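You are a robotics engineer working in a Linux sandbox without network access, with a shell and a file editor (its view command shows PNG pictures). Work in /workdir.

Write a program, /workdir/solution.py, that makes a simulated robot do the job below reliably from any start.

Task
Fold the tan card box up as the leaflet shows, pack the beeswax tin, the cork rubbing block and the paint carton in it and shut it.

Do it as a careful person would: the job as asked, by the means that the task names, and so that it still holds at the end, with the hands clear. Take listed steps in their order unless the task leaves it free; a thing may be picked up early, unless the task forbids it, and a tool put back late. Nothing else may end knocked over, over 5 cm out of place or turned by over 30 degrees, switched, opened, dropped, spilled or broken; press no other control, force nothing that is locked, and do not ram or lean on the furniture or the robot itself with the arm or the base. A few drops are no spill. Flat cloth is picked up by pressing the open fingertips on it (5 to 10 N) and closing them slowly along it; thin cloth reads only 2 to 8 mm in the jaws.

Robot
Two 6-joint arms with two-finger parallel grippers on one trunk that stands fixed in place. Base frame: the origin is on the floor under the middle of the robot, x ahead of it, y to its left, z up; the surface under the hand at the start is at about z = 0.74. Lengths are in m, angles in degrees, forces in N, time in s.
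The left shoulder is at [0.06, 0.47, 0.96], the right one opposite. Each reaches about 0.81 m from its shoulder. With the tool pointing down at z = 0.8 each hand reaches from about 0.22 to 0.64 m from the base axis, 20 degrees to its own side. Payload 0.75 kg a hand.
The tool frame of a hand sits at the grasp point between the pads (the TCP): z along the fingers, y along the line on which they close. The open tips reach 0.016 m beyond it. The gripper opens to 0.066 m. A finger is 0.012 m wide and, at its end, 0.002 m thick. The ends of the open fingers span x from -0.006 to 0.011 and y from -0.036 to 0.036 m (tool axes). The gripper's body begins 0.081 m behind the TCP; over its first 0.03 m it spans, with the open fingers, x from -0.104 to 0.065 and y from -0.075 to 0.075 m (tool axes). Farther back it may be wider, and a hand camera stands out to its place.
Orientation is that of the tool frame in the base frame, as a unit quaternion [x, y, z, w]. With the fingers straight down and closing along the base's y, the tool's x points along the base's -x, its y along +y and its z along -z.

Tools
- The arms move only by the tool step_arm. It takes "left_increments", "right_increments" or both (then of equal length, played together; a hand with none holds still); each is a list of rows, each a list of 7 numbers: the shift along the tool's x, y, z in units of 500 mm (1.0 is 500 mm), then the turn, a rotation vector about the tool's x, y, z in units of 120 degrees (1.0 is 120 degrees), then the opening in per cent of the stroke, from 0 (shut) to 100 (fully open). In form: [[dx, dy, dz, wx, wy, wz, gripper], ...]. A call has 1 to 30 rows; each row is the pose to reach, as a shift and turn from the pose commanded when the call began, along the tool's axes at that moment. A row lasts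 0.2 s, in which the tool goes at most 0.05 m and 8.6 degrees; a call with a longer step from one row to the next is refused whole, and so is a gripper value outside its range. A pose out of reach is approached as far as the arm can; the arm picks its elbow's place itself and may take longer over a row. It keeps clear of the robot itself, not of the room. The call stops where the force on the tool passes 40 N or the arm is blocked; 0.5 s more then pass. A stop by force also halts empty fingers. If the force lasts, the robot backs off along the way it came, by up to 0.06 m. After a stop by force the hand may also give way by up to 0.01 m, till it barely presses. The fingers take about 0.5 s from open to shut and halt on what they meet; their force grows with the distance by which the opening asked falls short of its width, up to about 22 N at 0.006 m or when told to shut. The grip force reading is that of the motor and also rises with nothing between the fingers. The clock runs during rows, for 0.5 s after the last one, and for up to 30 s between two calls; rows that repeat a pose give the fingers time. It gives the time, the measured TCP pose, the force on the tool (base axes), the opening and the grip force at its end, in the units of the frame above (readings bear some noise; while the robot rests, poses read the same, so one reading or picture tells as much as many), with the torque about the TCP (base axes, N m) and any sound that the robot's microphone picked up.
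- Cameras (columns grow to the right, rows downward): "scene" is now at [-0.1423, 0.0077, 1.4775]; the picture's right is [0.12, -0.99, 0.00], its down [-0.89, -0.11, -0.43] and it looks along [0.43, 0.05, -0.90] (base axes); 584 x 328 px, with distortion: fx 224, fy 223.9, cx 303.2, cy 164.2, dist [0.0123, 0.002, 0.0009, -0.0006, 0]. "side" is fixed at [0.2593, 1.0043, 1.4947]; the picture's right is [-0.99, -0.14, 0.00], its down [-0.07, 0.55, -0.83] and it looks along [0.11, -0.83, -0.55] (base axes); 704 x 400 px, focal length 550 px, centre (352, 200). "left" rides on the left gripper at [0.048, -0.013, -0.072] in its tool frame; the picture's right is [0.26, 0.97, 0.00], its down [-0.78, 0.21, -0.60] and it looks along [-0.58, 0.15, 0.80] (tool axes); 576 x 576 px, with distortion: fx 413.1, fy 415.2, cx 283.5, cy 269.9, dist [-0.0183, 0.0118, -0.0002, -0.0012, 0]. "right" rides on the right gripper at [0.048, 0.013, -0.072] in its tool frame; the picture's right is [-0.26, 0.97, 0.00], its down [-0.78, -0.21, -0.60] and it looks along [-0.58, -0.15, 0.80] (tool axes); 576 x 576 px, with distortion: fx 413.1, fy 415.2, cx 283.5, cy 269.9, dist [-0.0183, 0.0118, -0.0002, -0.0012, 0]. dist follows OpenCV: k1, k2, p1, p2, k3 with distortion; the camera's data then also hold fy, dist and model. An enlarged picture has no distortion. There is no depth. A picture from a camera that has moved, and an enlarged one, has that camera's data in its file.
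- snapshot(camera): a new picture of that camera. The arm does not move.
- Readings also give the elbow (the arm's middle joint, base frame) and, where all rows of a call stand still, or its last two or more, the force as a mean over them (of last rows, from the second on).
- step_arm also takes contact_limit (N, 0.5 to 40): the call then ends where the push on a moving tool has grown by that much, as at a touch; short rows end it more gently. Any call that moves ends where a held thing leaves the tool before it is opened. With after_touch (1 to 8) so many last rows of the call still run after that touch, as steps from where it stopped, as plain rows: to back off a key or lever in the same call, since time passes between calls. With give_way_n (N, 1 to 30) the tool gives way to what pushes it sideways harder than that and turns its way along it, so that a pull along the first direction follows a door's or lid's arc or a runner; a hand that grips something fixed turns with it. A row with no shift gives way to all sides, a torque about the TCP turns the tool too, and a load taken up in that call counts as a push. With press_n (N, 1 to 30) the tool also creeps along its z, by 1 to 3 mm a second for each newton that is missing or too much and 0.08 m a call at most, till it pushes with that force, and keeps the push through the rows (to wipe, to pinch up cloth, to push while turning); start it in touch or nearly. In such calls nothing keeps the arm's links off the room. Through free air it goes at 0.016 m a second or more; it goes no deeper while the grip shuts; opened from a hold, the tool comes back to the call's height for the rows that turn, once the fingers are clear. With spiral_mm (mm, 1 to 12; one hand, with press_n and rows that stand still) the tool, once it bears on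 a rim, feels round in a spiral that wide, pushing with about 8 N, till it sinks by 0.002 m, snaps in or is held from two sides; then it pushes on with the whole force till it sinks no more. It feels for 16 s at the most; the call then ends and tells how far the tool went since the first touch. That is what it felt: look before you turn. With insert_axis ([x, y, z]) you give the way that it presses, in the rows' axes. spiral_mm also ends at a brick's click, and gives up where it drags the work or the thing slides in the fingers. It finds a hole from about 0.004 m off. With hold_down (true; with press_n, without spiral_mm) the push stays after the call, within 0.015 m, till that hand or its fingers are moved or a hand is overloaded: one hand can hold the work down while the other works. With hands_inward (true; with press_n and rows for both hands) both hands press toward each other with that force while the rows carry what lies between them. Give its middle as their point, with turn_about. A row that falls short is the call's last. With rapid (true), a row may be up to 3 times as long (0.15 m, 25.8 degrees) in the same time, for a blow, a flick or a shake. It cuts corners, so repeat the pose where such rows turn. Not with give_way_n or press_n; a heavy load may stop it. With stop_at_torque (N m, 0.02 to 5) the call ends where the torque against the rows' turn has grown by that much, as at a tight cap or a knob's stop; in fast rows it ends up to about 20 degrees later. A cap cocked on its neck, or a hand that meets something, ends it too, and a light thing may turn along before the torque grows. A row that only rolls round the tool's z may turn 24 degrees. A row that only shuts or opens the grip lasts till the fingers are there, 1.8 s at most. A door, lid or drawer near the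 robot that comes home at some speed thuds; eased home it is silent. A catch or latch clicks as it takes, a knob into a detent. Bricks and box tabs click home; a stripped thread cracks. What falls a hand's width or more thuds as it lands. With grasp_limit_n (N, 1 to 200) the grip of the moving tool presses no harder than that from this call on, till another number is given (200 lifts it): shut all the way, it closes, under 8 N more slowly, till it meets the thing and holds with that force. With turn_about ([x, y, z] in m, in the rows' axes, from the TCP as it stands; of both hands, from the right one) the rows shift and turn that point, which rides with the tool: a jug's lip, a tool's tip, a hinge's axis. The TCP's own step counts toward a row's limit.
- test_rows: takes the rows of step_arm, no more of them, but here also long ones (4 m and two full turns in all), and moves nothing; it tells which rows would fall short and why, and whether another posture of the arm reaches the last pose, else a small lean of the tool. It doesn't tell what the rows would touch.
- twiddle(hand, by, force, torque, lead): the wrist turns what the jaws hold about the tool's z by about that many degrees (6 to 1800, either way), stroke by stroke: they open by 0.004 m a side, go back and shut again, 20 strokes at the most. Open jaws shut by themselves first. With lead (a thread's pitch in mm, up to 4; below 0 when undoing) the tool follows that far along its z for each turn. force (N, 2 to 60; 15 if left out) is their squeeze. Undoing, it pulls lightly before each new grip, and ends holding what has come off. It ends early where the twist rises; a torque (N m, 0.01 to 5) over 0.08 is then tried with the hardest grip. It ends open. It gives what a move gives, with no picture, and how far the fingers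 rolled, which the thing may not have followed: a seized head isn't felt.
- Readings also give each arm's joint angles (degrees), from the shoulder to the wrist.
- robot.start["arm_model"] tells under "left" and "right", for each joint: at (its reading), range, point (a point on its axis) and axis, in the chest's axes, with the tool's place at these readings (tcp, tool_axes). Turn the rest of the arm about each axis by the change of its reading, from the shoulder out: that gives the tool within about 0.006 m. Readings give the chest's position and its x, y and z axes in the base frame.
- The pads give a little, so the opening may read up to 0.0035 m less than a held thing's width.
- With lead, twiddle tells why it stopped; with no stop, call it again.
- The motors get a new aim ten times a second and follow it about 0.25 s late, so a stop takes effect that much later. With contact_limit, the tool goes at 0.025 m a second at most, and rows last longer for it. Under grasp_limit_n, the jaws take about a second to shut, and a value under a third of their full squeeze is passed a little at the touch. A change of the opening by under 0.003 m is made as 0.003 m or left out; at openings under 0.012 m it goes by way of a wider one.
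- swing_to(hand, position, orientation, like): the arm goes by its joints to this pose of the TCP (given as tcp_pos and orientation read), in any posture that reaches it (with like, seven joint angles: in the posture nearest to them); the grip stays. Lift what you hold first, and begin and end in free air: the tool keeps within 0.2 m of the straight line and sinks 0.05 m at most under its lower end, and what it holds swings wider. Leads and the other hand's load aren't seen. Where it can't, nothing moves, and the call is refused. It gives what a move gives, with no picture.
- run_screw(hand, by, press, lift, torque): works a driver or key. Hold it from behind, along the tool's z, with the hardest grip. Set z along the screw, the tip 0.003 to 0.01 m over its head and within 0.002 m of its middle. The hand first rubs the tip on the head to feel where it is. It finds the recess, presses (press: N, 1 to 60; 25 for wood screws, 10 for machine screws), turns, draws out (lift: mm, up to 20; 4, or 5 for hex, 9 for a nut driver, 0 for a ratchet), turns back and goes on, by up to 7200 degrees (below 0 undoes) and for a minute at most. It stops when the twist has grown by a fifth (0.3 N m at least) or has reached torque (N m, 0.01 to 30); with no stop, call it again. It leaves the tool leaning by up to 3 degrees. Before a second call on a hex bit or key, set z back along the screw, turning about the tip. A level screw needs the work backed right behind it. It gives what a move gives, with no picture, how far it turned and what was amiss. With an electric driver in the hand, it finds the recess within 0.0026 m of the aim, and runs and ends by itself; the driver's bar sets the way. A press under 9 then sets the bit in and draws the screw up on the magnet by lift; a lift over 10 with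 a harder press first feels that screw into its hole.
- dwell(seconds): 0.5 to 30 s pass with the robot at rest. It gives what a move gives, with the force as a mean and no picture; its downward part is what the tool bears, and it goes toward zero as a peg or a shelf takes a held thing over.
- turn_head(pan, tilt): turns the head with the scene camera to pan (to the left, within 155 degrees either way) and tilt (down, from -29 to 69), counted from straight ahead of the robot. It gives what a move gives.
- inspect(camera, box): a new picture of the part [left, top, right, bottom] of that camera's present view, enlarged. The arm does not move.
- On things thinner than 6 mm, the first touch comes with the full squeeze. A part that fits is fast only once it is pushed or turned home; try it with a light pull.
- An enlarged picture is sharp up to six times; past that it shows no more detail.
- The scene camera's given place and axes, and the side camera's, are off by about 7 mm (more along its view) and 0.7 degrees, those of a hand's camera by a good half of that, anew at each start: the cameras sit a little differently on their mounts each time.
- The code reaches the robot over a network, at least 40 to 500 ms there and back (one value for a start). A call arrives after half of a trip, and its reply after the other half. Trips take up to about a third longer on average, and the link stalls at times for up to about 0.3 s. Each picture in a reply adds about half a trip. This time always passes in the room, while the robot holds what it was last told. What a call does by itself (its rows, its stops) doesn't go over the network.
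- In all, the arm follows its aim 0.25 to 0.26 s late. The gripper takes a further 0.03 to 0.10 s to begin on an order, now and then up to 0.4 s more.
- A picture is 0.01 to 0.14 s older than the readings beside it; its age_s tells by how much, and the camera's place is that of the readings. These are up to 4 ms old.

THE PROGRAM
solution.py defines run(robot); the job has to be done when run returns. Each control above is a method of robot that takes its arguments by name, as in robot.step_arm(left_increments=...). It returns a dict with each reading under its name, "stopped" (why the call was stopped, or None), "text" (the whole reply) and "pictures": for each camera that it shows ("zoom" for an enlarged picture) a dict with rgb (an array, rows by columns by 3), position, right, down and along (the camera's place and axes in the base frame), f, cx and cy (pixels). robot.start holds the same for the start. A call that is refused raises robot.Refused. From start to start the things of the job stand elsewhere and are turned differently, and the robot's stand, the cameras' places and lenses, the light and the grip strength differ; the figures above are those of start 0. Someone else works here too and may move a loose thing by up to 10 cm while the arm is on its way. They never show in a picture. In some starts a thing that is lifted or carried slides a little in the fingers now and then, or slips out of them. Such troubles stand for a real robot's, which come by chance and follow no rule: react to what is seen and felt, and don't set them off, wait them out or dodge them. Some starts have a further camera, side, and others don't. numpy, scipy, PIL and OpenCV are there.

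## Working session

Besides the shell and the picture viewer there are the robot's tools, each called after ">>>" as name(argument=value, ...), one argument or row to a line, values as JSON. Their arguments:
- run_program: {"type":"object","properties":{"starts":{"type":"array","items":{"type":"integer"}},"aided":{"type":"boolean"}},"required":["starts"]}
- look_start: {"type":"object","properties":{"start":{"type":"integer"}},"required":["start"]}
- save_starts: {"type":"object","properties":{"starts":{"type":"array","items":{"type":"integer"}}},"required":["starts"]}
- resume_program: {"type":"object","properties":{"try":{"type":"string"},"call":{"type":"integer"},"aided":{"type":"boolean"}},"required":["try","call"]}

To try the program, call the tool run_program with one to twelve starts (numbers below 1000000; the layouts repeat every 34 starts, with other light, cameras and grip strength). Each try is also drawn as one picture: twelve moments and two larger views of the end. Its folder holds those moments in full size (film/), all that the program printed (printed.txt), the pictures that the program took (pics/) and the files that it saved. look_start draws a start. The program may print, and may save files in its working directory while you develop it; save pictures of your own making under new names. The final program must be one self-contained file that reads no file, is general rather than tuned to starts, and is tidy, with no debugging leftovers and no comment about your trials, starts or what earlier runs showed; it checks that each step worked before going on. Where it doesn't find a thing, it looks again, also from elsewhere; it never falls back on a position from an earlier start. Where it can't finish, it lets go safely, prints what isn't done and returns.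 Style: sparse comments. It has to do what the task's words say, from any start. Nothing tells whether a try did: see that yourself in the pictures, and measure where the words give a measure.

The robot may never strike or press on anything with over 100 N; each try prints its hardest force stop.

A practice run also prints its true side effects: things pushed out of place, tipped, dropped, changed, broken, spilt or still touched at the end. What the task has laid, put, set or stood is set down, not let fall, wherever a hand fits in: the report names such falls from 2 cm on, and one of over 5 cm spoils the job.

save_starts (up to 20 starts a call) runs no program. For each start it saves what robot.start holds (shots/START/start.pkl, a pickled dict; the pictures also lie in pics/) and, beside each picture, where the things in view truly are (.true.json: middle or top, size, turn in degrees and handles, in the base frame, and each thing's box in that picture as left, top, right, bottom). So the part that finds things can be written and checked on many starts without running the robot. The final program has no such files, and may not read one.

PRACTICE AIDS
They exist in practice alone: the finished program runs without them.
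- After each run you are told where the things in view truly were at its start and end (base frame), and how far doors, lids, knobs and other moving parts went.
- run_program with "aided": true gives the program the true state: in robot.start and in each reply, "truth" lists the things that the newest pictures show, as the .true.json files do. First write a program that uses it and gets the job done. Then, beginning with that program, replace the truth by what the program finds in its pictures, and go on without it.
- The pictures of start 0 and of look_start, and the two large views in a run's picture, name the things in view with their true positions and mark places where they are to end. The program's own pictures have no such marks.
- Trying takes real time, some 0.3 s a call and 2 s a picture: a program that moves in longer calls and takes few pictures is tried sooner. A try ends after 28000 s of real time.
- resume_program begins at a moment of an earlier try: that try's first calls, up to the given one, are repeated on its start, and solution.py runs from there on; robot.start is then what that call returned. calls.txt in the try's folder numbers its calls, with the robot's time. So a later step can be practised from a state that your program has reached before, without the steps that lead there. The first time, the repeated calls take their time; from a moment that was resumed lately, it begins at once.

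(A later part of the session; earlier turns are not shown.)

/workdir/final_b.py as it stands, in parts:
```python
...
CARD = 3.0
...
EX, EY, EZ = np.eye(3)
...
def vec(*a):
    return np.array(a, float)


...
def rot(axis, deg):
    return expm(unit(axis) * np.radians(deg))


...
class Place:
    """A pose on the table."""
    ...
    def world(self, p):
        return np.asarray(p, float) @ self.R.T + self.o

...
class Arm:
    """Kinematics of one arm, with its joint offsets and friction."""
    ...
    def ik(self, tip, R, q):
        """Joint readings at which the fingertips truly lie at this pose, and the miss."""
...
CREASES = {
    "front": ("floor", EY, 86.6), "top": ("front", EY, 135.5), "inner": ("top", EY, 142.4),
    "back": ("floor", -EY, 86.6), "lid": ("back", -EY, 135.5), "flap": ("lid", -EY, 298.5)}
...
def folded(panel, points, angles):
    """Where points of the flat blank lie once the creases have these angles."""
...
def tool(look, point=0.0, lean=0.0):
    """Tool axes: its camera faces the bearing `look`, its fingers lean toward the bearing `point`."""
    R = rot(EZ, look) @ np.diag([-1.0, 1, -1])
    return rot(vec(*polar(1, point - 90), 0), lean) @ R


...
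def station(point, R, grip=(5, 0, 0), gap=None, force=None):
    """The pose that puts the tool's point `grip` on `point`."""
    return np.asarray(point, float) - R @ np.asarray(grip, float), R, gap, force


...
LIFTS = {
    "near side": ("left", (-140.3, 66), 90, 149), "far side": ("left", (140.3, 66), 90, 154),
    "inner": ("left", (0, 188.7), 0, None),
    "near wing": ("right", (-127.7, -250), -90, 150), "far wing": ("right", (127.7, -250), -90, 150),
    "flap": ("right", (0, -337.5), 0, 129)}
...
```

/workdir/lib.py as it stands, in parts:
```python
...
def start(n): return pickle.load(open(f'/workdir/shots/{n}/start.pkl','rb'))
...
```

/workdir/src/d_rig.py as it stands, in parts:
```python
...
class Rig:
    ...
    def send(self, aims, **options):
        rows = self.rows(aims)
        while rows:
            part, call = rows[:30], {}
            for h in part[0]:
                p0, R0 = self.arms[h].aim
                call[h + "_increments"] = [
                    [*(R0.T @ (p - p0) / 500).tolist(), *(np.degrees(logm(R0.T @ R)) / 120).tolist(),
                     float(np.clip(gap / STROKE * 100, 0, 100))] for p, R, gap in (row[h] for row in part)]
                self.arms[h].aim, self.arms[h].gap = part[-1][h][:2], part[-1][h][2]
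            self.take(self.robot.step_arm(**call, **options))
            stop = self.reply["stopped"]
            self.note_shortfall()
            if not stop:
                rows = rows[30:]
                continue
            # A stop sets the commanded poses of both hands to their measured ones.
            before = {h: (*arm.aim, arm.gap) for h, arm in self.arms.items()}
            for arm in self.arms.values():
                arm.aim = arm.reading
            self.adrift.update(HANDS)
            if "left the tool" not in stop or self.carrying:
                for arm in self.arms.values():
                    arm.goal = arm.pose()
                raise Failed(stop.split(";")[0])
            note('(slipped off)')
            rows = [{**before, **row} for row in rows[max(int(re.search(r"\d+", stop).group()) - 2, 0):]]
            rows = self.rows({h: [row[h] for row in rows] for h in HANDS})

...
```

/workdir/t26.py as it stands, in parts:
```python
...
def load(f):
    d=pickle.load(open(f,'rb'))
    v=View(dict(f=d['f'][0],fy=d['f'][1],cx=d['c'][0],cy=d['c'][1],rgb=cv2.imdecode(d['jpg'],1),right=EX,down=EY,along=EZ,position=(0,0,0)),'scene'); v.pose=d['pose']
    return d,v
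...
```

```bash
cd /workdir; cat dry.py | head -120; cat dryall.sh; grep -h -A4 "lifting the far wing" runs/10[678]*/log.txt | cut -c1-170 | head -40
```

```text
"""Dry run of solution.py on an ideal robot: catches errors, prints clearances."""
import pickle,sys,os,io,contextlib,numpy as np,itertools,json,glob
from scipy.spatial import cKDTree
from scipy.spatial.transform import Rotation
os.makedirs('/tmp/dry',exist_ok=True); os.chdir('/tmp/dry')
src=open('/workdir/solution.py').read(); S={'__name__':'sol'}; exec(compile(src,'solution.py','exec'),S)
N=sys.argv[1]; start=pickle.load(open(f'/workdir/shots/{N}/start.pkl','rb'))
T={}
for f in glob.glob(f'/workdir/shots/{N}/**/*.true.json',recursive=True):
    d=json.load(open(f)); d=d if isinstance(d,list) else d.get('things') or d.get('truth') or list(d.values())[0]
    T.update({t['name']:t for t in d})
Place=S['Place']
def tp(n,add=0):
    t=T[n]; return Place(t['centre'][0]*1000,t['centre'][1]*1000,(t.get('yaw',0)+add+180)%360-180)
def block(x,y,h,d=7):
    g=[np.linspace(a,b,max(2,int((b-a)/d)+1)) for a,b in(x,y,h)]
    P=np.array(list(itertools.product(*g))); m=np.zeros(len(P),bool)
    for k in range(3): m|=(P[:,k]==g[k][0])|(P[:,k]==g[k][-1])
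    return P[m]*(1,1,-1)
def cloud(hand,gap):
    s=-1 if hand=='left' else 1
    B=[block((-25,25),(-77,77),(90,115)),block((-37,30),(-40,40),(90,115)),block((30,65),(s*13-22,s*13+22),(85,107)),block((-117,-65),(-25,25),(108,153)),block((-65,-30),(-20,20),(115,135)),block((-30,30),(-35,35),(115,225))]
    F=[(x,sg*(gap/2+y),-h) for sg in(1,-1) for h in np.arange(0,90,4) for x in np.linspace(np.interp(h,(0,50,70,90),(0,-20,-27,-27)),np.interp(h,(0,50,70,90),(10,21,31,31)),5) for y in(min(h*.105,8),min(1.5+h*.47,36))]
    return np.vstack(B),np.array(F)
class Refused(Exception): pass
class Fake:
    Refused=Refused
    def __init__(s): s.start=dict(start); s.job=None; s.n=0; s.held=0
    def reply(s):
        r=dict(start); r['stopped']=None; r['truth']=[]; r['text']=''
        for h,a in s.job.rig.arms.items():
            q=getattr(a,'wanted',a.q); p,R,_=a.fk(q)
            r[h+'_tcp_pos']=p/1000; r[h+'_orientation']=Rotation.from_matrix(R).as_quat(); r[h+'_joint angles']=np.insert(np.degrees(q),2,0); r[h+'_gripper_width']=(max(a.gap,s.held)+(12 if a.gap==48 and not s.held else 0))/1000; r[h+'_finger_force']=10.*(a.gap<60)
        return r
    def __getattr__(s,k):
        def f(**kw):
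            r=s.reply(); r['pictures']={**start['pictures'],'zoom':start['pictures']['scene']}; return r
        return f
fake=Fake(); _make=S['make']
def make(r):
    job,at=_make(r); fake.job=job; return job,at
S['make']=make
def arm_pts(a,q):
    R,t,pts=np.eye(3),np.zeros(3),[]
    for ax,c,d in zip(a.axes,a.points,q-a.at):
        pts.append(R@c+t); Q=S['expm'](ax*d); t,R=t+R@(c-Q@c),R@Q
    return np.vstack([np.linspace(pts[2],pts[4],20)])
BAD={}
_play=S['Rig'].play
def play(self,paths,**o):
    n=max(map(len,paths.values()),default=0); worst={}; qs={h:a.q for h,a in self.arms.items()}
    for k in range(n):
        C={}
        for h,a in self.arms.items():
            tip,R,gap=paths[h][min(k,len(paths[h])-1)][:3] if h in paths else (*a.goal,a.gap)
            qs[h],miss=a.ik(tip,R,qs[h]); B,F=cloud(h,gap); C[h]=(B@R.T+tip,F@R.T+tip,arm_pts(a,qs[h]))
            if h in paths:
                A=np.vstack(C[h][:2])
                for key,v in(('deck',np.maximum(A[:,0]-177,A[:,2]-830).min()),('table',C[h][0][:,2].min()-740),('reach',25-miss*20),('elbow',np.degrees(np.abs(np.c_[qs[h],qs[h]]-a.range).min())+10)): worst[h[0]+key]=min(worst.get(h[0]+key,999),v)
        L,Rr=np.vstack(C['left'][:2]),np.vstack(C['right'][:2])
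        d=min(cKDTree(L).query(Rr)[0].min(),cKDTree(L).query(C['right'][2])[0].min()-32,cKDTree(Rr).query(C['left'][2])[0].min()-32)
        worst['hands']=min(worst.get('hands',999),d)
    bad={k:round(float(v)) for k,v in worst.items() if v<15}
    if bad:
        import traceback
        key=' '.join([f'{f.name}:{f.lineno}' for f in traceback.extract_stack() if f.filename=='solution.py' and f.name not in('run','move','experiment','work','carry_on','<lambda>')][-3:])
        for k,v in bad.items(): BAD.setdefault(key,{})[k]=min(v,BAD.get(key,{}).get(k,99))
    return _play(self,paths,**o)
if '-f' not in sys.argv: S['Rig'].play=play
J=S['Job']; S['record']=S['spotted']=S['checkpoint']=lambda *a,**k:None
J.sight=J.recheck=lambda *a,**k:None
TRUE={}
def calibrate(self):
    self.box=tp('tan card box',180); self.survey.head=S['View'](start['pictures']['scene'],'scene'); self.survey.card_hue['scene']=0.5
    for it in self.items: TRUE[it.name]=tp(it.name).moved(*(RNG.normal(size=3)*(4,4,2)*NOISE))
    self.table_end={0:-345,5:-345,27:-345,8:-300,10:-300,13:-300,21:-300,31:-300,33:-300}.get(int(N),-345)
J.calibrate=calibrate
def review(self):
    self.park(*S['HANDS'])
    for n,ch in self.doubts:
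        if n=='back': self.angles.update(S['SHUT'])
    self.doubts=[]
J.review=review
S['Survey'].note_hue=lambda *a:None
S['Survey'].find_item=lambda self,view,item,*a:TRUE[item.name]
_note=S['note']; S['note']=lambda *a:None if str(a[0]).startswith('(swing') else _note(*a)
_fi=J.find_items
def find_items(self):
    if self.plan is None:
        S['Survey'].table_view=lambda s:s.head
        _fi(self); x=self.plan.points[...,0]; c=self.plan.rgb.astype(int); dark=S['cv2'].dilate(np.uint8((c.max(2)<75)&(np.ptp(c,axis=2)<14)),np.ones((9,9)))>0; self.foreign*=((x>600)|((x>470)&(self.plan.points[...,1]>290)))&~dark
    for it in self.items: it.place=TRUE[it.name]
J.find_items=find_items
_slide=J.slide
RNG=np.random.default_rng(int(os.environ.get('SEED',0))*100+int(N)); NOISE=float(os.environ.get('SEED',0))>0
def slide(self,item,*wanted):
    old=S['note']; got=[]
    S['note']=lambda *a:(got.append(a),old(*a))
    fake.held=item.width
    try: _slide(self,item,*wanted)
    finally: S['note']=old; fake.held=0
    TRUE[item.name]=TRUE[item.name].moved(*[g for g in got if g[0]=='slide'][0][3]).moved(*(RNG.normal(size=3)*(5,5,8)*NOISE))
J.slide=slide
_pack=J.pack
def pack(self,item,hand,look):
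    fake.held=item.width; tip,R,_,_=self.slot_for(item,hand)
    try: _pack(self,item,hand,look)
    finally: fake.held=0
    p=self.box.world(tip+5*R[:,0]); TRUE[item.name]=Place(p[0],p[1],self.box.yaw+np.degrees(np.arctan2(-R[1,0],-R[0,0]))); print(hand,(tip+5*R[:,0]).round()[:2],end='')
J.pack=pack
_ll=J.lift_lid
def ll(self):
    fake.held=3; _ll(self); fake.held=0
J.lift_lid=ll
out=io.StringIO()
S['log']=S['tips']=lambda *a:None
with contextlib.redirect_stdout(out): S['run'](fake)
t=out.getvalue().strip()
if '-v' in sys.argv: print(t)
else: print(N,' | '.join(l[3:] for l in t.splitlines() if not any(k in l for k in('>> lifting','>> folding','>> seating','clock','>> shutting','>> moving the box'))and l.strip()))
echo ${@:-$(seq 0 33)} | tr " " "\n" | xargs -P2 -I{} python3 dry.py {} -f 2>&1 | sed 's/paint carton/PC/g;s/cork rubbing block/CB/g;s/beeswax tin/BT/g;s/fetching the //g;s/packing the /P /g;s/moving aside the /A /g;s/Trouble in [^|]*there is no free way for the/NOWAY/g;s/slide [A-Z]* //g;s/left/l/g;s/right/r/g;s/  */ /g' | sed 's#\.0##g;s#, #,#g' | cut -c1-230
>> lifting the far wing sight 62 [0.6 2.6 1.5] land w65.7 g0 in 64.9,5.1 out 130.4,0.0 Fz8; shut w62.4 g7 in 65.3,3.0 out 127.6,-0.1 Fz22; 
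  up from 62 ff7 m -2,-1,1 w58 F 10,4,22 box=372,48,0 LW=40 
  = (374,46,-0.4) far wing 18(20) box=371,49,0 #361 
>> folding the far wing 
  held m -3,0,-6 w66 F 1,-1,6 box=372,48,-1 LW=162 
--
>> lifting the far wing sight 60 [ 1.5  1.1 -0.5] land w64.8 g0 in 66.9,4.7 out 131.5,0.0 Fz14; shut w64.5 g6 in 66.3,2.7 out 130.8,0.2 Fz17; 
  up from 64 ff6 m -2,-1,1 w60 F 14,6,20 box=379,37,3 LW=39 
  = (375,37,3.2) far wing 16(19) box=379,38,3 #378 
>> folding the far wing 
  held m -2,0,-5 w66 F 2,-1,5 LW=160 
--
>> lifting the far wing sight 62 [ 0.2  0.2 -0.8] land w63.4 g0 in 65.4,5.2 out 128.6,0.1 Fz16; shut w63.0 g8 in 65.6,2.4 out 128.6,-0.3 Fz24; 
  up from 63 ff8 m -1,-2,1 w59 F 16,7,20 box=380,42,2 LW=40 
  = (377,37,2.1) far wing 16(19) box=378,42,2 #350 
>> folding the far wing 
  held m -3,0,-6 w66 F 3,1,6 LW=163 
--
>> lifting the far wing sight 72 [-1.8 -0.7 -0.8] land w64.0 g0 in 66.5,5.0 out 130.3,0.1 Fz18; shut w61.9 g9 in 66.5,2.9 out 128.3,0.3 Fz21; 
  up from 62 ff6 m 0,-2,1 w58 F 16,6,18 box=371,47,-1 LW=39 
  = (374,47,-0.5) far wing 18(19) box=370,47,-1 #403 
>> folding the far wing 
  held m -1,1,-5 w66 F 2,0,5 box=370,46,-1 LW=160 
--
>> lifting the far wing sight 71 [-2.3 -3.2 -2.3] land w64.2 g0 in 65.5,5.3 out 129.5,0.1 Fz15; shut w60.5 g5 in 68.4,2.7 out 128.8,0.0 Fz20; 
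  up from 60 ff9 m -1,-2,1 w56 F 15,4,20 box=381,42,3 LW=39 
  = (380,43,1.9) far wing 18(18) box=379,43,2 #369 
>> folding the far wing 
  held m -4,0,-7 w66 F 4,-1,5 LW=166 
--
>> lifting the far wing sight 70 [-0.8 -1.1 -1.7] land w65.1 g0 in 65.2,5.2 out 130.1,0.0 Fz13; shut w62.6 g6 in 65.9,2.6 out 128.4,-0.1 Fz21; 
  up from 63 ff6 m -1,-1,0 w58 F 15,6,21 box=380,35,2 LW=40 RW=90 
  = (372,38,1.9) far wing 16(20) box=376,36,2 #374 
>> folding the far wing 
  held m -2,1,-4 w66 F 2,1,5 box=377,37,1 RBE=86 LW=158 
--
>> lifting the far wing sight 77 [-1.   2.1  0. ] land w65.0 g0 in 63.9,5.6 out 128.6,0.0 Fz10; shut w62.7 g8 in 65.8,2.8 out 128.4,-0.0 Fz20; 
  up from 63 ff9 m -2,-2,1 w59 F 12,5,19 box=374,42,2 LW=39 
  = (371,41,1.6) far wing 16(19) box=373,43,2 #332 
>> folding the far wing 
```

```bash
cd /workdir; cat > t36.py <<'EOF'
import pickle, numpy as np, importlib.util, itertools
spec=importlib.util.spec_from_file_location('s','/workdir/final_b.py'); s=importlib.util.module_from_spec(spec); spec.loader.exec_module(s)
from numpy import degrees as D
st=pickle.load(open('shots/9/start.pkl','rb'))
globals().update(vars(s))
rng=np.random.default_rng(0)
sp=np.r_[np.radians([1, 1.2, 1.5, 2.5, 2.5, 2.5, 2, 2, 2]), 3, 3, 3, [0.005] * 3]
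def test(panel,box,width,calib):
    (hand, edge, look, _), out = LIFTS[panel], CREASES[panel][1]
    arm=Arm(hand,st); arm.calib=calib
    upright=tool(-abs(look)); edge, half = vec(*edge, 0), vec(0, np.sign(upright[:, 1] @ out) / 2, 0)
    def leaned(by): return rot(np.cross(out, EZ), by) @ upright
    foot=edge-width*out+2*EZ; chord=width*out
    def lifted(a, wider, lift=0):
        span = folded(panel, edge, {panel: a}) - edge + chord - CARD * EZ
        gap, lean = np.linalg.norm(span), np.degrees(np.arctan2(span[2], span @ out))
        point = foot + lift * EZ - 6 * out * (1 if lift else min(a / 20, 1))
        return station(point, leaned(lean), 5 * EX - gap * half), lean
    q=arm.home; worst=0
    for a in (0,10,20,30,36,44 if panel=='inner' else 40):
        (t,R,_,_),lean=lifted(a,0)
        q,m=arm.ik(box.world(t),box.R@R,q); worst=max(worst,m)
    return worst,D(q)
for panel in ('far wing',):
  for yaw in (-5,-3,-1,0,2,5):
    print(panel,yaw,[ (w,round(test(panel,Place(375,42,yaw),w,np.zeros(15))[0]),test(panel,Place(375,42,yaw),w,np.zeros(15))[1][5].round().item()) for w in (64,62,60,56)],
      'fail share',np.mean([test(panel,Place(375,42,yaw),62,rng.normal(size=15)*sp)[0]>12 for _ in range(40)]))
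for panel in LIFTS:
    r=[test(panel,Place((394 if panel=='near side' else 379)+rng.uniform(-9,9),45+rng.uniform(-15,30),rng.uniform(-5,5)),62,rng.normal(size=15)*sp)[0]>12 for _ in range(100)]
    print(panel,np.mean(r))
EOF
python3 t36.py; grep -h -A2 "lifting the far wing" runs/10[3-8]*/log.txt | grep "^  = " | cut -c1-40 | tr '\n' ' '
```

```text
far wing -5 [(64, 0, 169.0), (62, 0, 171.0), (60, 1, 173.0), (56, 19, 173.0)] fail share 0.025
far wing -3 [(64, 0, 164.0), (62, 0, 166.0), (60, 0, 169.0), (56, 5, 173.0)] fail share 0.0
far wing -1 [(64, 0, 160.0), (62, 0, 162.0), (60, 0, 164.0), (56, 0, 170.0)] fail share 0.0
far wing 0 [(64, 0, 158.0), (62, 0, 160.0), (60, 0, 162.0), (56, 0, 167.0)] fail share 0.0
far wing 2 [(64, 0, 153.0), (62, 0, 155.0), (60, 0, 157.0), (56, 0, 163.0)] fail share 0.0
far wing 5 [(64, 0, 146.0), (62, 0, 148.0), (60, 0, 150.0), (56, 0, 155.0)] fail share 0.0
near side 0.0
far side 0.0
inner 0.0
near wing 0.0
far wing 0.0
flap 0.0
  = (375,38,1.6) far wing 16(20) box=371   = (375,40,1.4) far wing 16(20) box=372   = (379,38,0.8) far wing 16(19) box=378   = (371,38,1.8) far wing 16(19) box=370   = (376,49,-2.4) far wing 18(20) box=37   = (374,46,-0.4) far wing 18(20) box=37   = (375,37,3.2) far wing 16(19) box=379   = (377,37,2.1) far wing 16(19) box=378   = (374,47,-0.5) far wing 18(19) box=37   = (380,43,1.9) far wing 18(18) box=379   = (372,38,1.9) far wing 16(20) box=376   = (371,41,1.6) far wing 16(19) box=373   = (383,48,0.0) far wing 14(19) box=387   = (377,41,1.4) far wing 16(19) box=375   = (374,40,0.5) far wing 14(19) box=378   = (377,43,1.0) far wing 18(19) box=374   = (371,43,1.6) far wing 16(19) far win   = (371,41,1.8) far wing 18(19) far win   = (371,42,0.6) far wing 14(20) far win   = (376,48,-0.6) far wing 18(19) far wi   =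 (380,64,-0.7) far wing 16(19) far wi   = (375,41,1.9) far wing 20(19) far win 
```

>>> run_program(
  starts=[2041,2045,2048,2053,2059,2071],
)

```text
start 2041: the program ran to its end; ended at 949 s after 521 calls; force stops 0; side effects: none; picture: runs/113_start2041/film.png
truly, at the start (base frame, m): tan card box middle [0.332, 0.065, 0.741], turned -171.0 degrees; beeswax tin middle [0.569, -0.133, 0.75], turned -36.0 degrees; tan card box inside top [0.332, 0.063, 0.743], turned -171.0 degrees; cork rubbing block middle [0.545, 0.017, 0.75], turned 175.0 degrees; paint carton middle [0.568, 0.26, 0.75], turned -86.0 degrees; tan card box lid middle [0.366, -0.149, 0.741], turned to 0.0 degrees (shut 90.0, open 0.0); tan card box back wall middle [0.35, -0.045, 0.741], turned to -0.0 degrees (shut 90.0, open 0.0); tan card box wall top middle [0.31, 0.203, 0.741], turned to -0.0 degrees (shut 90.0, open 0.0); tan card box front wall middle [0.314, 0.175, 0.741], turned to -0.0 degrees (shut 90.0, open 0.0); tan card box inner wall middle [0.306, 0.23, 0.741], turned to -0.0 degrees (shut 90.0, open 0.0); tan card box left front ear middle [0.429, 0.194, 0.741], turned to -0.0 degrees (shut 90.0, open 0.0); tan card box right lid wing middle [0.262, -0.169, 0.741], turned to 0.0 degrees (shut 90.0, open 0.0); tan card box right back ear middle [0.235, -0.063, 0.741], turned to 0.0 degrees (shut 90.0, open 0.0); tan card box left lid wing middle [0.471, -0.136, 0.741], turned to 0.0 degrees (shut 90.0, open 0.0); tan card box lid flap middle [0.382, -0.25, 0.741], turned to 0.0 degrees (shut 90.0, open 0.0); tan card box left back ear middle [0.464, -0.026, 0.741], turned to 0.0 degrees (shut 90.0, open 0.0)
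truly, at the end (base frame, m): tan card box middle [0.323, 0.01, 0.741], turned -179.0 degrees; beeswax tin middle [0.641, -0.005, 0.766], turned -137.0 degrees; tan card box inside top [0.323, 0.009, 0.743], turned -179.0 degrees; cork rubbing block middle [0.357, -0.02, 0.753], turned -178.0 degrees; paint carton middle [0.358, 0.039, 0.753], turned 0.0 degrees; tan card box lid flap middle [0.326, -0.293, 0.761], turned to 76.0 degrees (shut 90.0, open 0.0); tan card box right lid wing middle [0.238, -0.211, 0.761], turned to 89.1 degrees (shut 90.0, open 0.0); tan card box left lid wing middle [0.411, -0.209, 0.76], turned to 92.9 degrees (shut 90.0, open 0.0); tan card box lid middle [0.325, -0.207, 0.742], turned to -0.0 degrees (shut 90.0, open 0.0); tapered walnut key middle [0.532, 0.411, 0.757], turned -90.0 degrees; tapered walnut key middle [0.532, 0.453, 0.757], turned -90.0 degrees; tapered walnut key middle [0.532, 0.495, 0.757], turned -90.0 degrees; pin rest middle [0.532, 0.495, 0.747], turned -90.0 degrees; walnut treadle bar middle [0.532, 0.537, 0.756], turned -90.0 degrees; tan card box wall top middle [0.322, 0.094, 0.791], turned to 83.1 degrees (shut 90.0, open 0.0); tan card box front wall middle [0.322, 0.097, 0.766], turned to 89.4 degrees (shut 90.0, open 0.0)
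truly, parts that move: tan card box lid turns from 90 (shut) to 0 (open) degrees: 0 at the start, -0.3 to 0.2 on the way, -0 at the end; tan card box back wall turns from 90 (shut) to 0 (open) degrees: -0 at the start, -0.2 to 0.4 on the way, 0 at the end; tan card box wall top turns from 90 (shut) to 0 (open) degrees: -0 at the start, -0 to 97.7 on the way, 83.1 at the end; tan card box front wall turns from 90 (shut) to 0 (open) degrees: -0 at the start, -0.2 to 90.6 on the way, 89.4 at the end; tan card box inner wall turns from 90 (shut) to 0 (open) degrees: -0 at the start, -0 to 110.2 on the way, 96 at the end; tan card box left front ear turns from 90 (shut) to 0 (open) degrees: -0 at the start, -34.8 to 146.1 on the way, 89.6 at the end; tan card box right lid wing turns from 90 (shut) to 0 (open) degrees: 0 at the start, 0 to 149.7 on the way, 89.1 at the end; tan card box right back ear turns from 90 (shut) to 0 (open) degrees: 0 at the start, -37.1 to 147.3 on the way, 87.1 at the end
Trouble in packing the beeswax tin: stopped in row 7 (right hand): the held thing left the tool
Giving up: finding the beeswax tin doesn't succeed
Not done: packing the beeswax tin, shutting the lid

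start 2045: the program ran to its end; ended at 1118 s after 586 calls; force stops 0; side effects: none; picture: runs/113_start2045/film.png
truly, at the start (base frame, m): tan card box middle [0.342, -0.011, 0.741], turned 174.0 degrees; beeswax tin middle [0.539, -0.106, 0.75], turned 155.0 degrees; tan card box inside top [0.341, -0.013, 0.743], turned 174.0 degrees; cork rubbing block middle [0.564, 0.086, 0.75], turned -3.0 degrees; paint carton middle [0.62, 0.202, 0.75], turned -118.0 degrees; tan card box back wall middle [0.329, -0.121, 0.741], turned to -0.0 degrees (shut 90.0, open 0.0); tan card box right back ear middle [0.214, -0.108, 0.741], turned to 0.0 degrees (shut 90.0, open 0.0); tan card box right side middle [0.226, 0.002, 0.741], turned to 0.0 degrees (shut 90.0, open 0.0); tan card box inner wall middle [0.36, 0.155, 0.741], turned to -0.0 degrees (shut 90.0, open 0.0); tan card box wall top middle [0.357, 0.127, 0.741], turned to -0.0 degrees (shut 90.0, open 0.0); tan card box front wall middle [0.354, 0.1, 0.741], turned to -0.0 degrees (shut 90.0, open 0.0); tan card box right front ear middle [0.239, 0.114, 0.741], turned to -0.0 degrees (shut 90.0, open 0.0); tan card box lid middle [0.318, -0.227, 0.741], turned to 0.0 degrees (shut 90.0, open 0.0); tan card box right lid wing middle [0.212, -0.218, 0.741], turned to 0.0 degrees (shut 90.0, open 0.0); tan card box left back ear middle [0.445, -0.134, 0.741], turned to 0.0 degrees (shut 90.0, open 0.0); tan card box left side middle [0.457, -0.024, 0.741], turned to 0.0 degrees (shut 90.0, open 0.0)
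truly, at the end (base frame, m): tan card box middle [0.317, 0.01, 0.741], turned -178.0 degrees; beeswax tin middle [0.272, 0.008, 0.753], turned 132.0 degrees; tan card box inside top [0.317, 0.008, 0.743], turned -178.0 degrees; cork rubbing block middle [0.356, -0.025, 0.753], turned 1.0 degrees; paint carton middle [0.351, 0.037, 0.753], turned -179.0 degrees; tapered walnut key middle [0.532, 0.411, 0.757], turned -90.0 degrees; tapered walnut key middle [0.532, 0.453, 0.757], turned -90.0 degrees; tapered walnut key middle [0.532, 0.495, 0.757], turned -90.0 degrees; pin rest middle [0.532, 0.495, 0.747], turned -90.0 degrees; walnut treadle bar middle [0.532, 0.537, 0.756], turned -90.0 degrees; brass pivot pin middle [0.529, 0.579, 0.756], turned -90.0 degrees; tan card box wall top middle [0.314, 0.093, 0.791], turned to 84.2 degrees (shut 90.0, open 0.0); tan card box front wall middle [0.314, 0.097, 0.766], turned to 89.4 degrees (shut 90.0, open 0.0); tan card box inner wall middle [0.314, 0.089, 0.767], turned to 94.9 degrees (shut 90.0, open 0.0); tan card box lid flap middle [0.315, 0.085, 0.774], turned to 87.9 degrees (shut 90.0, open 0.0); tan card box left front ear middle [0.377, 0.095, 0.766], turned to 89.6 degrees (shut 90.0, open 0.0)
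truly, parts that move: tan card box back wall turns from 90 (shut) to 0 (open) degrees: -0 at the start, -0.4 to 90.5 on the way, 90.5 at the end; tan card box right back ear turns from 90 (shut) to 0 (open) degrees: 0 at the start, -35.3 to 149.8 on the way, 90.1 at the end; tan card box right side turns from 90 (shut) to 0 (open) degrees: 0 at the start, 0 to 148.4 on the way, 89.5 at the end; tan card box inner wall turns from 90 (shut) to 0 (open) degrees: -0 at the start, -0 to 111.6 on the way, 94.9 at the end; tan card box wall top turns from 90 (shut) to 0 (open) degrees: -0 at the start, -0 to 97.7 on the way, 84.2 at the end; tan card box front wall turns from 90 (shut) to 0 (open) degrees: -0 at the start, -0.2 to 90.6 on the way, 89.4 at the end; tan card box right front ear turns from 90 (shut) to 0 (open) degrees: -0 at the start, -35.3 to 145.1 on the way, 89.6 at the end; tan card box lid turns from 90 (shut) to 0 (open) degrees: 0 at the start, -1.7 to 91.8 on the way, 91.5 at the end
Trouble in packing the paint carton: the box has moved
Trouble in packing the beeswax tin: stopped in row 6 (right hand): the held thing left the tool
The box is folded, packed and shut.

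start 2048: the program ran to its end; ended at 1126 s after 606 calls; force stops 0; side effects: none; picture: runs/113_start2048/film.png
truly, at the start (base frame, m): tan card box middle [0.347, -0.032, 0.741], turned 170.0 degrees; beeswax tin middle [0.538, -0.018, 0.75], turned -103.0 degrees; tan card box inside top [0.347, -0.034, 0.743], turned 170.0 degrees; cork rubbing block middle [0.562, 0.132, 0.75], turned 54.0 degrees; paint carton middle [0.442, 0.273, 0.75], turned 119.0 degrees; tan card box inner wall middle [0.376, 0.132, 0.741], turned to -0.0 degrees (shut 90.0, open 0.0); tan card box wall top middle [0.371, 0.105, 0.741], turned to -0.0 degrees (shut 90.0, open 0.0); tan card box right back ear middle [0.214, -0.121, 0.741], turned to 0.0 degrees (shut 90.0, open 0.0); tan card box back wall middle [0.328, -0.142, 0.741], turned to -0.0 degrees (shut 90.0, open 0.0); tan card box right side middle [0.233, -0.012, 0.741], turned to 0.0 degrees (shut 90.0, open 0.0); tan card box front wall middle [0.366, 0.078, 0.741], turned to -0.0 degrees (shut 90.0, open 0.0); tan card box left front ear middle [0.481, 0.059, 0.741], turned to -0.0 degrees (shut 90.0, open 0.0); tan card box right front ear middle [0.252, 0.099, 0.741], turned to -0.0 degrees (shut 90.0, open 0.0); tan card box right lid wing middle [0.205, -0.231, 0.741], turned to 0.0 degrees (shut 90.0, open 0.0); tan card box lid middle [0.31, -0.246, 0.741], turned to -0.0 degrees (shut 90.0, open 0.0); tan card box left back ear middle [0.443, -0.161, 0.741], turned to 0.0 degrees (shut 90.0, open 0.0)
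truly, at the end (base frame, m): tan card box middle [0.33, 0.005, 0.741], turned -176.0 degrees; beeswax tin middle [0.289, 0.001, 0.753], turned -140.0 degrees; tan card box inside top [0.33, 0.003, 0.743], turned -176.0 degrees; cork rubbing block middle [0.368, -0.018, 0.753], turned -175.0 degrees; paint carton middle [0.361, 0.042, 0.753], turned -175.0 degrees; tapered walnut key middle [0.532, 0.461, 0.757], turned -90.0 degrees; tapered walnut key middle [0.532, 0.503, 0.757], turned -90.0 degrees; tapered walnut key middle [0.532, 0.545, 0.757], turned -90.0 degrees; pin rest middle [0.532, 0.545, 0.747], turned -90.0 degrees; tan card box wall top middle [0.325, 0.088, 0.791], turned to 83.9 degrees (shut 90.0, open 0.0); tan card box front wall middle [0.324, 0.091, 0.766], turned to 89.4 degrees (shut 90.0, open 0.0); brass pivot pin middle [0.529, 0.629, 0.756], turned -90.0 degrees; tan card box inner wall middle [0.325, 0.084, 0.767], turned to 95.2 degrees (shut 90.0, open 0.0); tan card box left front ear middle [0.387, 0.092, 0.766], turned to 89.6 degrees (shut 90.0, open 0.0); tan card box lid flap middle [0.325, 0.08, 0.769], turned to 86.5 degrees (shut 90.0, open 0.0); tan card box back wall middle [0.335, -0.083, 0.766], turned to 87.4 degrees (shut 90.0, open 0.0)
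truly, parts that move: tan card box inner wall turns from 90 (shut) to 0 (open) degrees: -0 at the start, -0 to 109.9 on the way, 95.2 at the end; tan card box wall top turns from 90 (shut) to 0 (open) degrees: -0 at the start, -0 to 97.3 on the way, 83.9 at the end; tan card box right back ear turns from 90 (shut) to 0 (open) degrees: 0 at the start, -44.6 to 145.1 on the way, 90 at the end; tan card box back wall turns from 90 (shut) to 0 (open) degrees: -0 at the start, -0.2 to 90.5 on the way, 87.4 at the end; tan card box right side turns from 90 (shut) to 0 (open) degrees: 0 at the start, 0 to 150.7 on the way, 89.6 at the end; tan card box front wall turns from 90 (shut) to 0 (open) degrees: -0 at the start, -0.2 to 90.6 on the way, 89.4 at the end; tan card box left front ear turns from 90 (shut) to 0 (open) degrees: -0 at the start, -33.8 to 150.7 on the way, 89.6 at the end; tan card box right front ear turns from 90 (shut) to 0 (open) degrees: -0 at the start, -44.6 to 142.2 on the way, 89.6 at the end
The box is folded, packed and shut.

start 2053: the program ran to its end; ended at 1099 s after 573 calls; force stops 1, the hardest at 40 N; side effects: none; picture: runs/113_start2053/film.png
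truly, at the start (base frame, m): tan card box middle [0.312, 0.097, 0.741], turned -172.0 degrees; beeswax tin middle [0.608, 0.234, 0.75], turned 35.0 degrees; tan card box inside top [0.312, 0.095, 0.743], turned -172.0 degrees; cork rubbing block middle [0.536, 0.008, 0.75], turned -74.0 degrees; paint carton middle [0.453, 0.324, 0.75], turned -46.0 degrees; tan card box back wall middle [0.327, -0.013, 0.741], turned to -0.0 degrees (shut 90.0, open 0.0); tan card box lid middle [0.341, -0.118, 0.741], turned to 0.0 degrees (shut 90.0, open 0.0); tan card box left back ear middle [0.442, 0.003, 0.741], turned to 0.0 degrees (shut 90.0, open 0.0); tan card box left lid wing middle [0.447, -0.107, 0.741], turned to 0.0 degrees (shut 90.0, open 0.0); tan card box right back ear middle [0.212, -0.028, 0.741], turned to 0.0 degrees (shut 90.0, open 0.0); tan card box right lid wing middle [0.237, -0.136, 0.741], turned to 0.0 degrees (shut 90.0, open 0.0); tan card box left side middle [0.427, 0.113, 0.741], turned to 0.0 degrees (shut 90.0, open 0.0); tan card box lid flap middle [0.355, -0.219, 0.741], turned to 0.0 degrees (shut 90.0, open 0.0); tapered walnut key middle [0.532, 0.461, 0.757], turned -90.0 degrees; tan card box right side middle [0.197, 0.081, 0.741], turned to 0.0 degrees (shut 90.0, open 0.0); tapered walnut key middle [0.532, 0.503, 0.757], turned -90.0 degrees
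truly, at the end (base frame, m): tan card box middle [0.336, 0.012, 0.741], turned 179.0 degrees; beeswax tin middle [0.29, 0.016, 0.753], turned 96.0 degrees; tan card box inside top [0.336, 0.01, 0.743], turned 179.0 degrees; cork rubbing block middle [0.587, 0.017, 0.75], turned -79.0 degrees; paint carton middle [0.371, 0.038, 0.753], turned -1.0 degrees; tan card box lid flap middle [0.329, -0.291, 0.761], turned to 76.1 degrees (shut 90.0, open 0.0); tapered walnut key middle [0.532, 0.461, 0.757], turned -90.0 degrees; tan card box right lid wing middle [0.244, -0.206, 0.761], turned to 90.3 degrees (shut 90.0, open 0.0); tan card box left lid wing middle [0.417, -0.21, 0.76], turned to 92.8 degrees (shut 90.0, open 0.0); tan card box lid middle [0.331, -0.205, 0.741], turned to -0.0 degrees (shut 90.0, open 0.0); tapered walnut key middle [0.532, 0.503, 0.757], turned -90.0 degrees; tapered walnut key middle [0.532, 0.545, 0.757], turned -90.0 degrees; pin rest middle [0.532, 0.545, 0.747], turned -90.0 degrees; walnut treadle bar middle [0.532, 0.587, 0.756], turned -90.0 degrees; tan card box wall top middle [0.338, 0.096, 0.791], turned to 82.5 degrees (shut 90.0, open 0.0); brass pivot pin middle [0.529, 0.629, 0.756], turned -90.0 degrees
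truly, parts that move: tan card box back wall turns from 90 (shut) to 0 (open) degrees: -0 at the start, -0.2 to 0.2 on the way, 0 at the end; tan card box lid turns from 90 (shut) to 0 (open) degrees: 0 at the start, -0.3 to 0.2 on the way, -0 at the end; tan card box left back ear turns from 90 (shut) to 0 (open) degrees: 0 at the start, -27.9 to 150.4 on the way, 88.9 at the end; tan card box left lid wing turns from 90 (shut) to 0 (open) degrees: 0 at the start, 0 to 155.9 on the way, 92.8 at the end; tan card box right back ear turns from 90 (shut) to 0 (open) degrees: 0 at the start, -40 to 147 on the way, 86.8 at the end; tan card box right lid wing turns from 90 (shut) to 0 (open) degrees: 0 at the start, 0 to 151.6 on the way, 90.3 at the end; tan card box left side turns from 90 (shut) to 0 (open) degrees: 0 at the start, 0 to 146.4 on the way, 88.8 at the end; tan card box lid flap turns from 90 (shut) to 0 (open) degrees: 0 at the start, 0 to 130.3 on the way, 76.1 at the end
Trouble in moving aside the cork rubbing block: stopped in row 7 (left hand): the force on the tool passed its limit at 40 N (the readings are from after the stop)
Trouble in fetching the cork rubbing block: the left hand can't reach [598. -42. 763.]
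Trouble in fetching the cork rubbing block: the cork rubbing block isn't where it was
Trouble in fetching the cork rubbing block: the left hand can't reach [584.   7. 761.]
Trouble in fetching the cork rubbing block: the left hand can't reach [584.   7. 761.]
Trouble in fetching the cork rubbing block: the left hand can't reach [585.   7. 761.]
Trouble in fetching the cork rubbing block: the left hand can't reach [584.   8. 761.]
Trouble in fetching the cork rubbing block: the left hand can't reach [584.   7. 761.]
Trouble in fetching the cork rubbing block: the left hand can't reach [584.   7. 761.]
Giving up: fetching the cork rubbing block doesn't succeed
Not done: packing the cork rubbing block, shutting the lid

start 2059: the program ran to its end; ended at 1139 s after 571 calls; force stops 0; side effects: none; picture: runs/113_start2059/film.png
truly, at the start (base frame, m): tan card box middle [0.331, -0.159, 0.741], turned -161.0 degrees; beeswax tin middle [0.581, -0.205, 0.75], turned -69.0 degrees; tan card box inside top [0.332, -0.16, 0.743], turned -161.0 degrees; cork rubbing block middle [0.577, -0.08, 0.75], turned -28.0 degrees; paint carton middle [0.521, 0.067, 0.75], turned 107.0 degrees; tan card box inner wall middle [0.276, -0.002, 0.741], turned to -0.0 degrees (shut 90.0, open 0.0); tan card box left front ear middle [0.403, -0.014, 0.741], turned to -0.0 degrees (shut 90.0, open 0.0); tan card box wall top middle [0.285, -0.027, 0.741], turned to -0.0 degrees (shut 90.0, open 0.0); tan card box front wall middle [0.294, -0.054, 0.741], turned to -0.0 degrees (shut 90.0, open 0.0); tan card box lid middle [0.404, -0.364, 0.741], turned to 0.0 degrees (shut 90.0, open 0.0); tan card box left lid wing middle [0.505, -0.331, 0.741],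 turned to 0.0 degrees (shut 90.0, open 0.0); tan card box lid flap middle [0.437, -0.459, 0.741], turned to 0.0 degrees (shut 90.0, open 0.0); tan card box back wall middle [0.368, -0.264, 0.741], turned to -0.0 degrees (shut 90.0, open 0.0); tan card box right lid wing middle [0.305, -0.402, 0.741], turned to 0.0 degrees (shut 90.0, open 0.0); tan card box left back ear middle [0.478, -0.224, 0.741], turned to 0.0 degrees (shut 90.0, open 0.0); tan card box left side middle [0.441, -0.12, 0.741], turned to 0.0 degrees (shut 90.0, open 0.0)
truly, at the end (base frame, m): tan card box middle [0.336, 0.009, 0.741], turned 180.0 degrees; beeswax tin middle [0.291, 0.006, 0.753], turned -147.0 degrees; tan card box inside top [0.336, 0.007, 0.743], turned 180.0 degrees; cork rubbing block middle [0.37, -0.027, 0.753], turned 0.0 degrees; paint carton middle [0.374, 0.034, 0.753], turned 180.0 degrees; tapered walnut key middle [0.532, 0.395, 0.757], turned -90.0 degrees; tapered walnut key middle [0.532, 0.353, 0.757], turned -90.0 degrees; brass pivot pin middle [0.529, 0.479, 0.756], turned -90.0 degrees; walnut treadle bar middle [0.532, 0.437, 0.756], turned -90.0 degrees; pin rest middle [0.532, 0.395, 0.747], turned -90.0 degrees; tapered walnut key middle [0.532, 0.311, 0.757], turned -90.0 degrees; tan card box wall top middle [0.336, 0.092, 0.791], turned to 90.1 degrees (shut 90.0, open 0.0); tan card box front wall middle [0.336, 0.095, 0.766], turned to 89.4 degrees (shut 90.0, open 0.0); tan card box inner wall middle [0.336, 0.088, 0.766], turned to 89.1 degrees (shut 90.0, open 0.0); tan card box lid flap middle [0.336, 0.084, 0.773], turned to 87.7 degrees (shut 90.0, open 0.0); tan card box right front ear middle [0.274, 0.092, 0.766], turned to 89.6 degrees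 (shut 90.0, open 0.0)
truly, parts that move: tan card box inner wall turns from 90 (shut) to 0 (open) degrees: -0 at the start, -0.1 to 110.4 on the way, 89.1 at the end; tan card box left front ear turns from 90 (shut) to 0 (open) degrees: -0 at the start, -26.6 to 145.3 on the way, 89.6 at the end; tan card box wall top turns from 90 (shut) to 0 (open) degrees: -0 at the start, -0 to 97.4 on the way, 90.1 at the end; tan card box front wall turns from 90 (shut) to 0 (open) degrees: -0 at the start, -0.2 to 90.6 on the way, 89.4 at the end; tan card box lid turns from 90 (shut) to 0 (open) degrees: 0 at the start, -1 to 91.8 on the way, 91.8 at the end; tan card box left lid wing turns from 90 (shut) to 0 (open) degrees: 0 at the start, 0 to 157.2 on the way, 93.7 at the end; tan card box lid flap turns from 90 (shut) to 0 (open) degrees: 0 at the start, 0 to 129.8 on the way, 87.7 at the end; tan card box back wall turns from 90 (shut) to 0 (open) degrees: -0 at the start, -0.2 to 90.5 on the way, 90.5 at the end
The box is folded, packed and shut.

start 2071: the program ran to its end; ended at 1053 s after 546 calls; force stops 0; side effects: none; picture: runs/113_start2071/film.png
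truly, at the start (base frame, m): tan card box middle [0.351, 0.149, 0.741], turned -167.0 degrees; beeswax tin middle [0.555, -0.131, 0.75], turned 74.0 degrees; tan card box inside top [0.351, 0.147, 0.743], turned -167.0 degrees; cork rubbing block middle [0.577, 0.174, 0.75], turned -77.0 degrees; paint carton middle [0.588, 0.282, 0.75], turned 26.0 degrees; tan card box left front ear middle [0.439, 0.284, 0.741], turned to -0.0 degrees (shut 90.0, open 0.0); tan card box inner wall middle [0.314, 0.311, 0.741], turned to -0.0 degrees (shut 90.0, open 0.0); tan card box wall top middle [0.32, 0.285, 0.741], turned to -0.0 degrees (shut 90.0, open 0.0); tan card box front wall middle [0.326, 0.257, 0.741], turned to -0.0 degrees (shut 90.0, open 0.0); tan card box right back ear middle [0.262, 0.015, 0.741], turned to 0.0 degrees (shut 90.0, open 0.0); tan card box right lid wing middle [0.296, -0.089, 0.741], turned to 0.0 degrees (shut 90.0, open 0.0); tan card box left side middle [0.464, 0.174, 0.741], turned to 0.0 degrees (shut 90.0, open 0.0); tan card box lid middle [0.398, -0.063, 0.741], turned to 0.0 degrees (shut 90.0, open 0.0); tan card box back wall middle [0.375, 0.04, 0.741], turned to -0.0 degrees (shut 90.0, open 0.0); tapered walnut key middle [0.582, 0.461, 0.757], turned -90.0 degrees; tan card box right front ear middle [0.213, 0.233, 0.741], turned to -0.0 degrees (shut 90.0, open 0.0)
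truly, at the end (base frame, m): tan card box middle [0.328, 0.014, 0.741], turned -179.0 degrees; beeswax tin middle [0.283, 0.013, 0.753], turned 23.0 degrees; tan card box inside top [0.328, 0.013, 0.743], turned -179.0 degrees; cork rubbing block middle [0.366, -0.019, 0.753], turned 0.0 degrees; paint carton middle [0.363, 0.041, 0.753], turned 0.0 degrees; tapered walnut key middle [0.582, 0.461, 0.757], turned -90.0 degrees; tapered walnut key middle [0.582, 0.503, 0.757], turned -90.0 degrees; tan card box wall top middle [0.327, 0.098, 0.791], turned to 84.5 degrees (shut 90.0, open 0.0); tan card box front wall middle [0.327, 0.101, 0.766], turned to 89.4 degrees (shut 90.0, open 0.0); tapered walnut key middle [0.582, 0.545, 0.757], turned -90.0 degrees; tan card box lid flap middle [0.327, 0.089, 0.774], turned to 88.1 degrees (shut 90.0, open 0.0); tan card box inner wall middle [0.327, 0.094, 0.767], turned to 94.7 degrees (shut 90.0, open 0.0); tan card box right front ear middle [0.264, 0.097, 0.766], turned to 89.6 degrees (shut 90.0, open 0.0); tan card box left front ear middle [0.389, 0.098, 0.766], turned to 89.6 degrees (shut 90.0, open 0.0); pin rest middle [0.582, 0.545, 0.747], turned -90.0 degrees; tan card box back wall middle [0.329, -0.073, 0.766], turned to 87.3 degrees (shut 90.0, open 0.0)
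truly, parts that move: tan card box left front ear turns from 90 (shut) to 0 (open) degrees: -0 at the start, -27.9 to 149 on the way, 89.6 at the end; tan card box inner wall turns from 90 (shut) to 0 (open) degrees: -0 at the start, -0 to 112.2 on the way, 94.7 at the end; tan card box wall top turns from 90 (shut) to 0 (open) degrees: -0 at the start, -0 to 97.7 on the way, 84.5 at the end; tan card box front wall turns from 90 (shut) to 0 (open) degrees: -0 at the start, -0.2 to 90.6 on the way, 89.4 at the end; tan card box right back ear turns from 90 (shut) to 0 (open) degrees: 0 at the start, -36.2 to 147.8 on the way, 90 at the end; tan card box right lid wing turns from 90 (shut) to 0 (open) degrees: 0 at the start, 0 to 150.8 on the way, 89.7 at the end; tan card box left side turns from 90 (shut) to 0 (open) degrees: 0 at the start, 0 to 146.6 on the way, 89.5 at the end; tan card box lid turns from 90 (shut) to 0 (open) degrees: 0 at the start, -3.2 to 91.8 on the way, 91.4 at the end
Trouble in packing the beeswax tin: stopped in row 6 (right hand): the held thing left the tool
The box is folded, packed and shut.
```

```bash
cd /workdir; p=runs/113_start2041/pics; ls $p/*.png | xargs -n1 basename | tail -22 | tr '\n' ' '; echo; tail -42 runs/113_start2041/calls.txt | tr '\n' ';'; echo; q=runs/113_start2053/pics; ls $q/*.png | xargs -n1 basename | tail -48 | tr '\n' ' '; echo;  tail -100 runs/113_start2053/calls.txt | sed 's/ s / /;s/step_arm/sa/' | tr '\n' ';'
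```

```text
534_zoom.png 542_zoom.png 543_zoom.png 545_scene.png 546_zoom.png 548_scene.png 549_zoom.png 551_scene.png 553_zoom.png 554_zoom.png 556_scene.png 557_zoom.png 559_scene.png 560_zoom.png 562_scene.png 564_zoom.png 565_zoom.png 567_scene.png 568_zoom.png 570_scene.png 571_zoom.png 573_scene.png 
480 913.2 s step_arm;481 913.2 s inspect;482 914.1 s step_arm;483 914.9 s step_arm;484 915.7 s step_arm;485 917.1 s step_arm;486 918.5 s step_arm;487 920.8 s step_arm;488 924.0 s step_arm;489 924.1 s inspect;490 924.3 s inspect;491 925.9 s turn_head;492 926.0 s snapshot;493 926.1 s inspect;494 927.8 s turn_head;495 927.9 s snapshot;496 928.0 s inspect;497 929.4 s turn_head;498 929.5 s snapshot;499 933.1 s dwell;500 933.2 s inspect;501 933.4 s inspect;502 935.0 s turn_head;503 935.1 s snapshot;504 935.2 s inspect;505 936.9 s turn_head;506 936.9 s snapshot;507 937.1 s inspect;508 938.5 s turn_head;509 938.5 s snapshot;510 942.2 s dwell;511 942.3 s inspect;512 942.5 s inspect;513 944.0 s turn_head;514 944.1 s snapshot;515 944.2 s inspect;516 945.9 s turn_head;517 946.0 s snapshot;518 946.1 s inspect;519 947.5 s turn_head;520 947.6 s snapshot;521 948.6 s step_arm;
395_zoom.png 408_zoom.png 411_right.png 424_zoom.png 429_zoom.png 443_zoom.png 446_right.png 457_zoom.png 463_zoom.png 474_zoom.png 484_zoom.png 489_zoom.png 490_zoom.png 493_left.png 500_zoom.png 509_zoom.png 510_zoom.png 513_left.png 523_zoom.png 524_zoom.png 527_left.png 538_zoom.png 546_zoom.png 547_zoom.png 550_left.png 558_zoom.png 559_zoom.png 562_left.png 565_zoom.png 566_zoom.png 569_left.png 576_zoom.png 577_zoom.png 580_left.png 587_zoom.png 588_zoom.png 591_left.png 598_zoom.png 599_zoom.png 602_left.png 606_zoom.png 607_zoom.png 610_left.png 615_zoom.png 616_zoom.png 620_left.png 627_zoom.png 628_zoom.png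 
474 941.2 snapshot;475 943.0 sa;476 943.8 sa;477 944.6 sa;478 945.9 sa;479 946.7 sa;480 947.5 sa;481 948.4 sa;482 950.2 sa;483 952.2 sa;484 955.5 sa;485 955.6 inspect;486 956.5 sa;487 957.3 sa;488 958.2 sa;489 959.6 sa;490 961.0 sa;491 963.5 sa;492 966.7 sa;493 966.9 inspect;494 967.1 inspect;495 971.2 sa;496 972.5 sa;497 972.6 snapshot;498 975.7 sa;499 976.5 sa;500 977.4 sa;501 978.2 sa;502 979.8 sa;503 983.5 sa;504 983.6 inspect;505 983.9 inspect;506 987.8 sa;507 989.1 sa;508 989.2 snapshot;509 991.4 sa;510 994.5 sa;511 994.6 inspect;512 994.9 inspect;513 1001.3 sa;514 1002.6 sa;515 1002.7 snapshot;516 1004.7 sa;517 1005.7 sa;518 1006.5 sa;519 1007.3 sa;520 1009.1 sa;521 1012.4 sa;522 1012.5 inspect;523 1012.8 inspect;524 1019.4 sa;525 1020.6 sa;526 1020.7 snapshot;527 1022.7 sa;528 1023.6 sa;529 1024.4 sa;530 1026.2 sa;531 1029.5 sa;532 1029.6 inspect;533 1029.9 inspect;534 1036.3 sa;535 1037.5 sa;536 1037.7 snapshot;537 1039.7 sa;538 1040.6 sa;539 1041.4 sa;540 1042.3 sa;541 1044.2 sa;542 1047.5 sa;543 1047.6 inspect;544 1047.9 inspect;545 1054.4 sa;546 1055.7 sa;547 1055.8 snapshot;548 1057.8 sa;549 1059.7 sa;550 1062.9 sa;551 1063.0 inspect;552 1063.3 inspect;553 1069.7 sa;554 1070.9 sa;555 1071.0 snapshot;556 1073.0 sa;557 1073.8 sa;558 1075.5 sa;559 1078.8 sa;560 1078.9 inspect;561 1079.1 inspect;562 1085.6 sa;563 1086.9 sa;564 1087.0 snapshot;565 1089.1 sa;566 1090.0 sa;567 1090.9 sa;568 1091.7 sa;569 1093.6 sa;570 1096.8 sa;571 1097.0 inspect;572 1097.2 inspect;573 1098.5 sa;
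```

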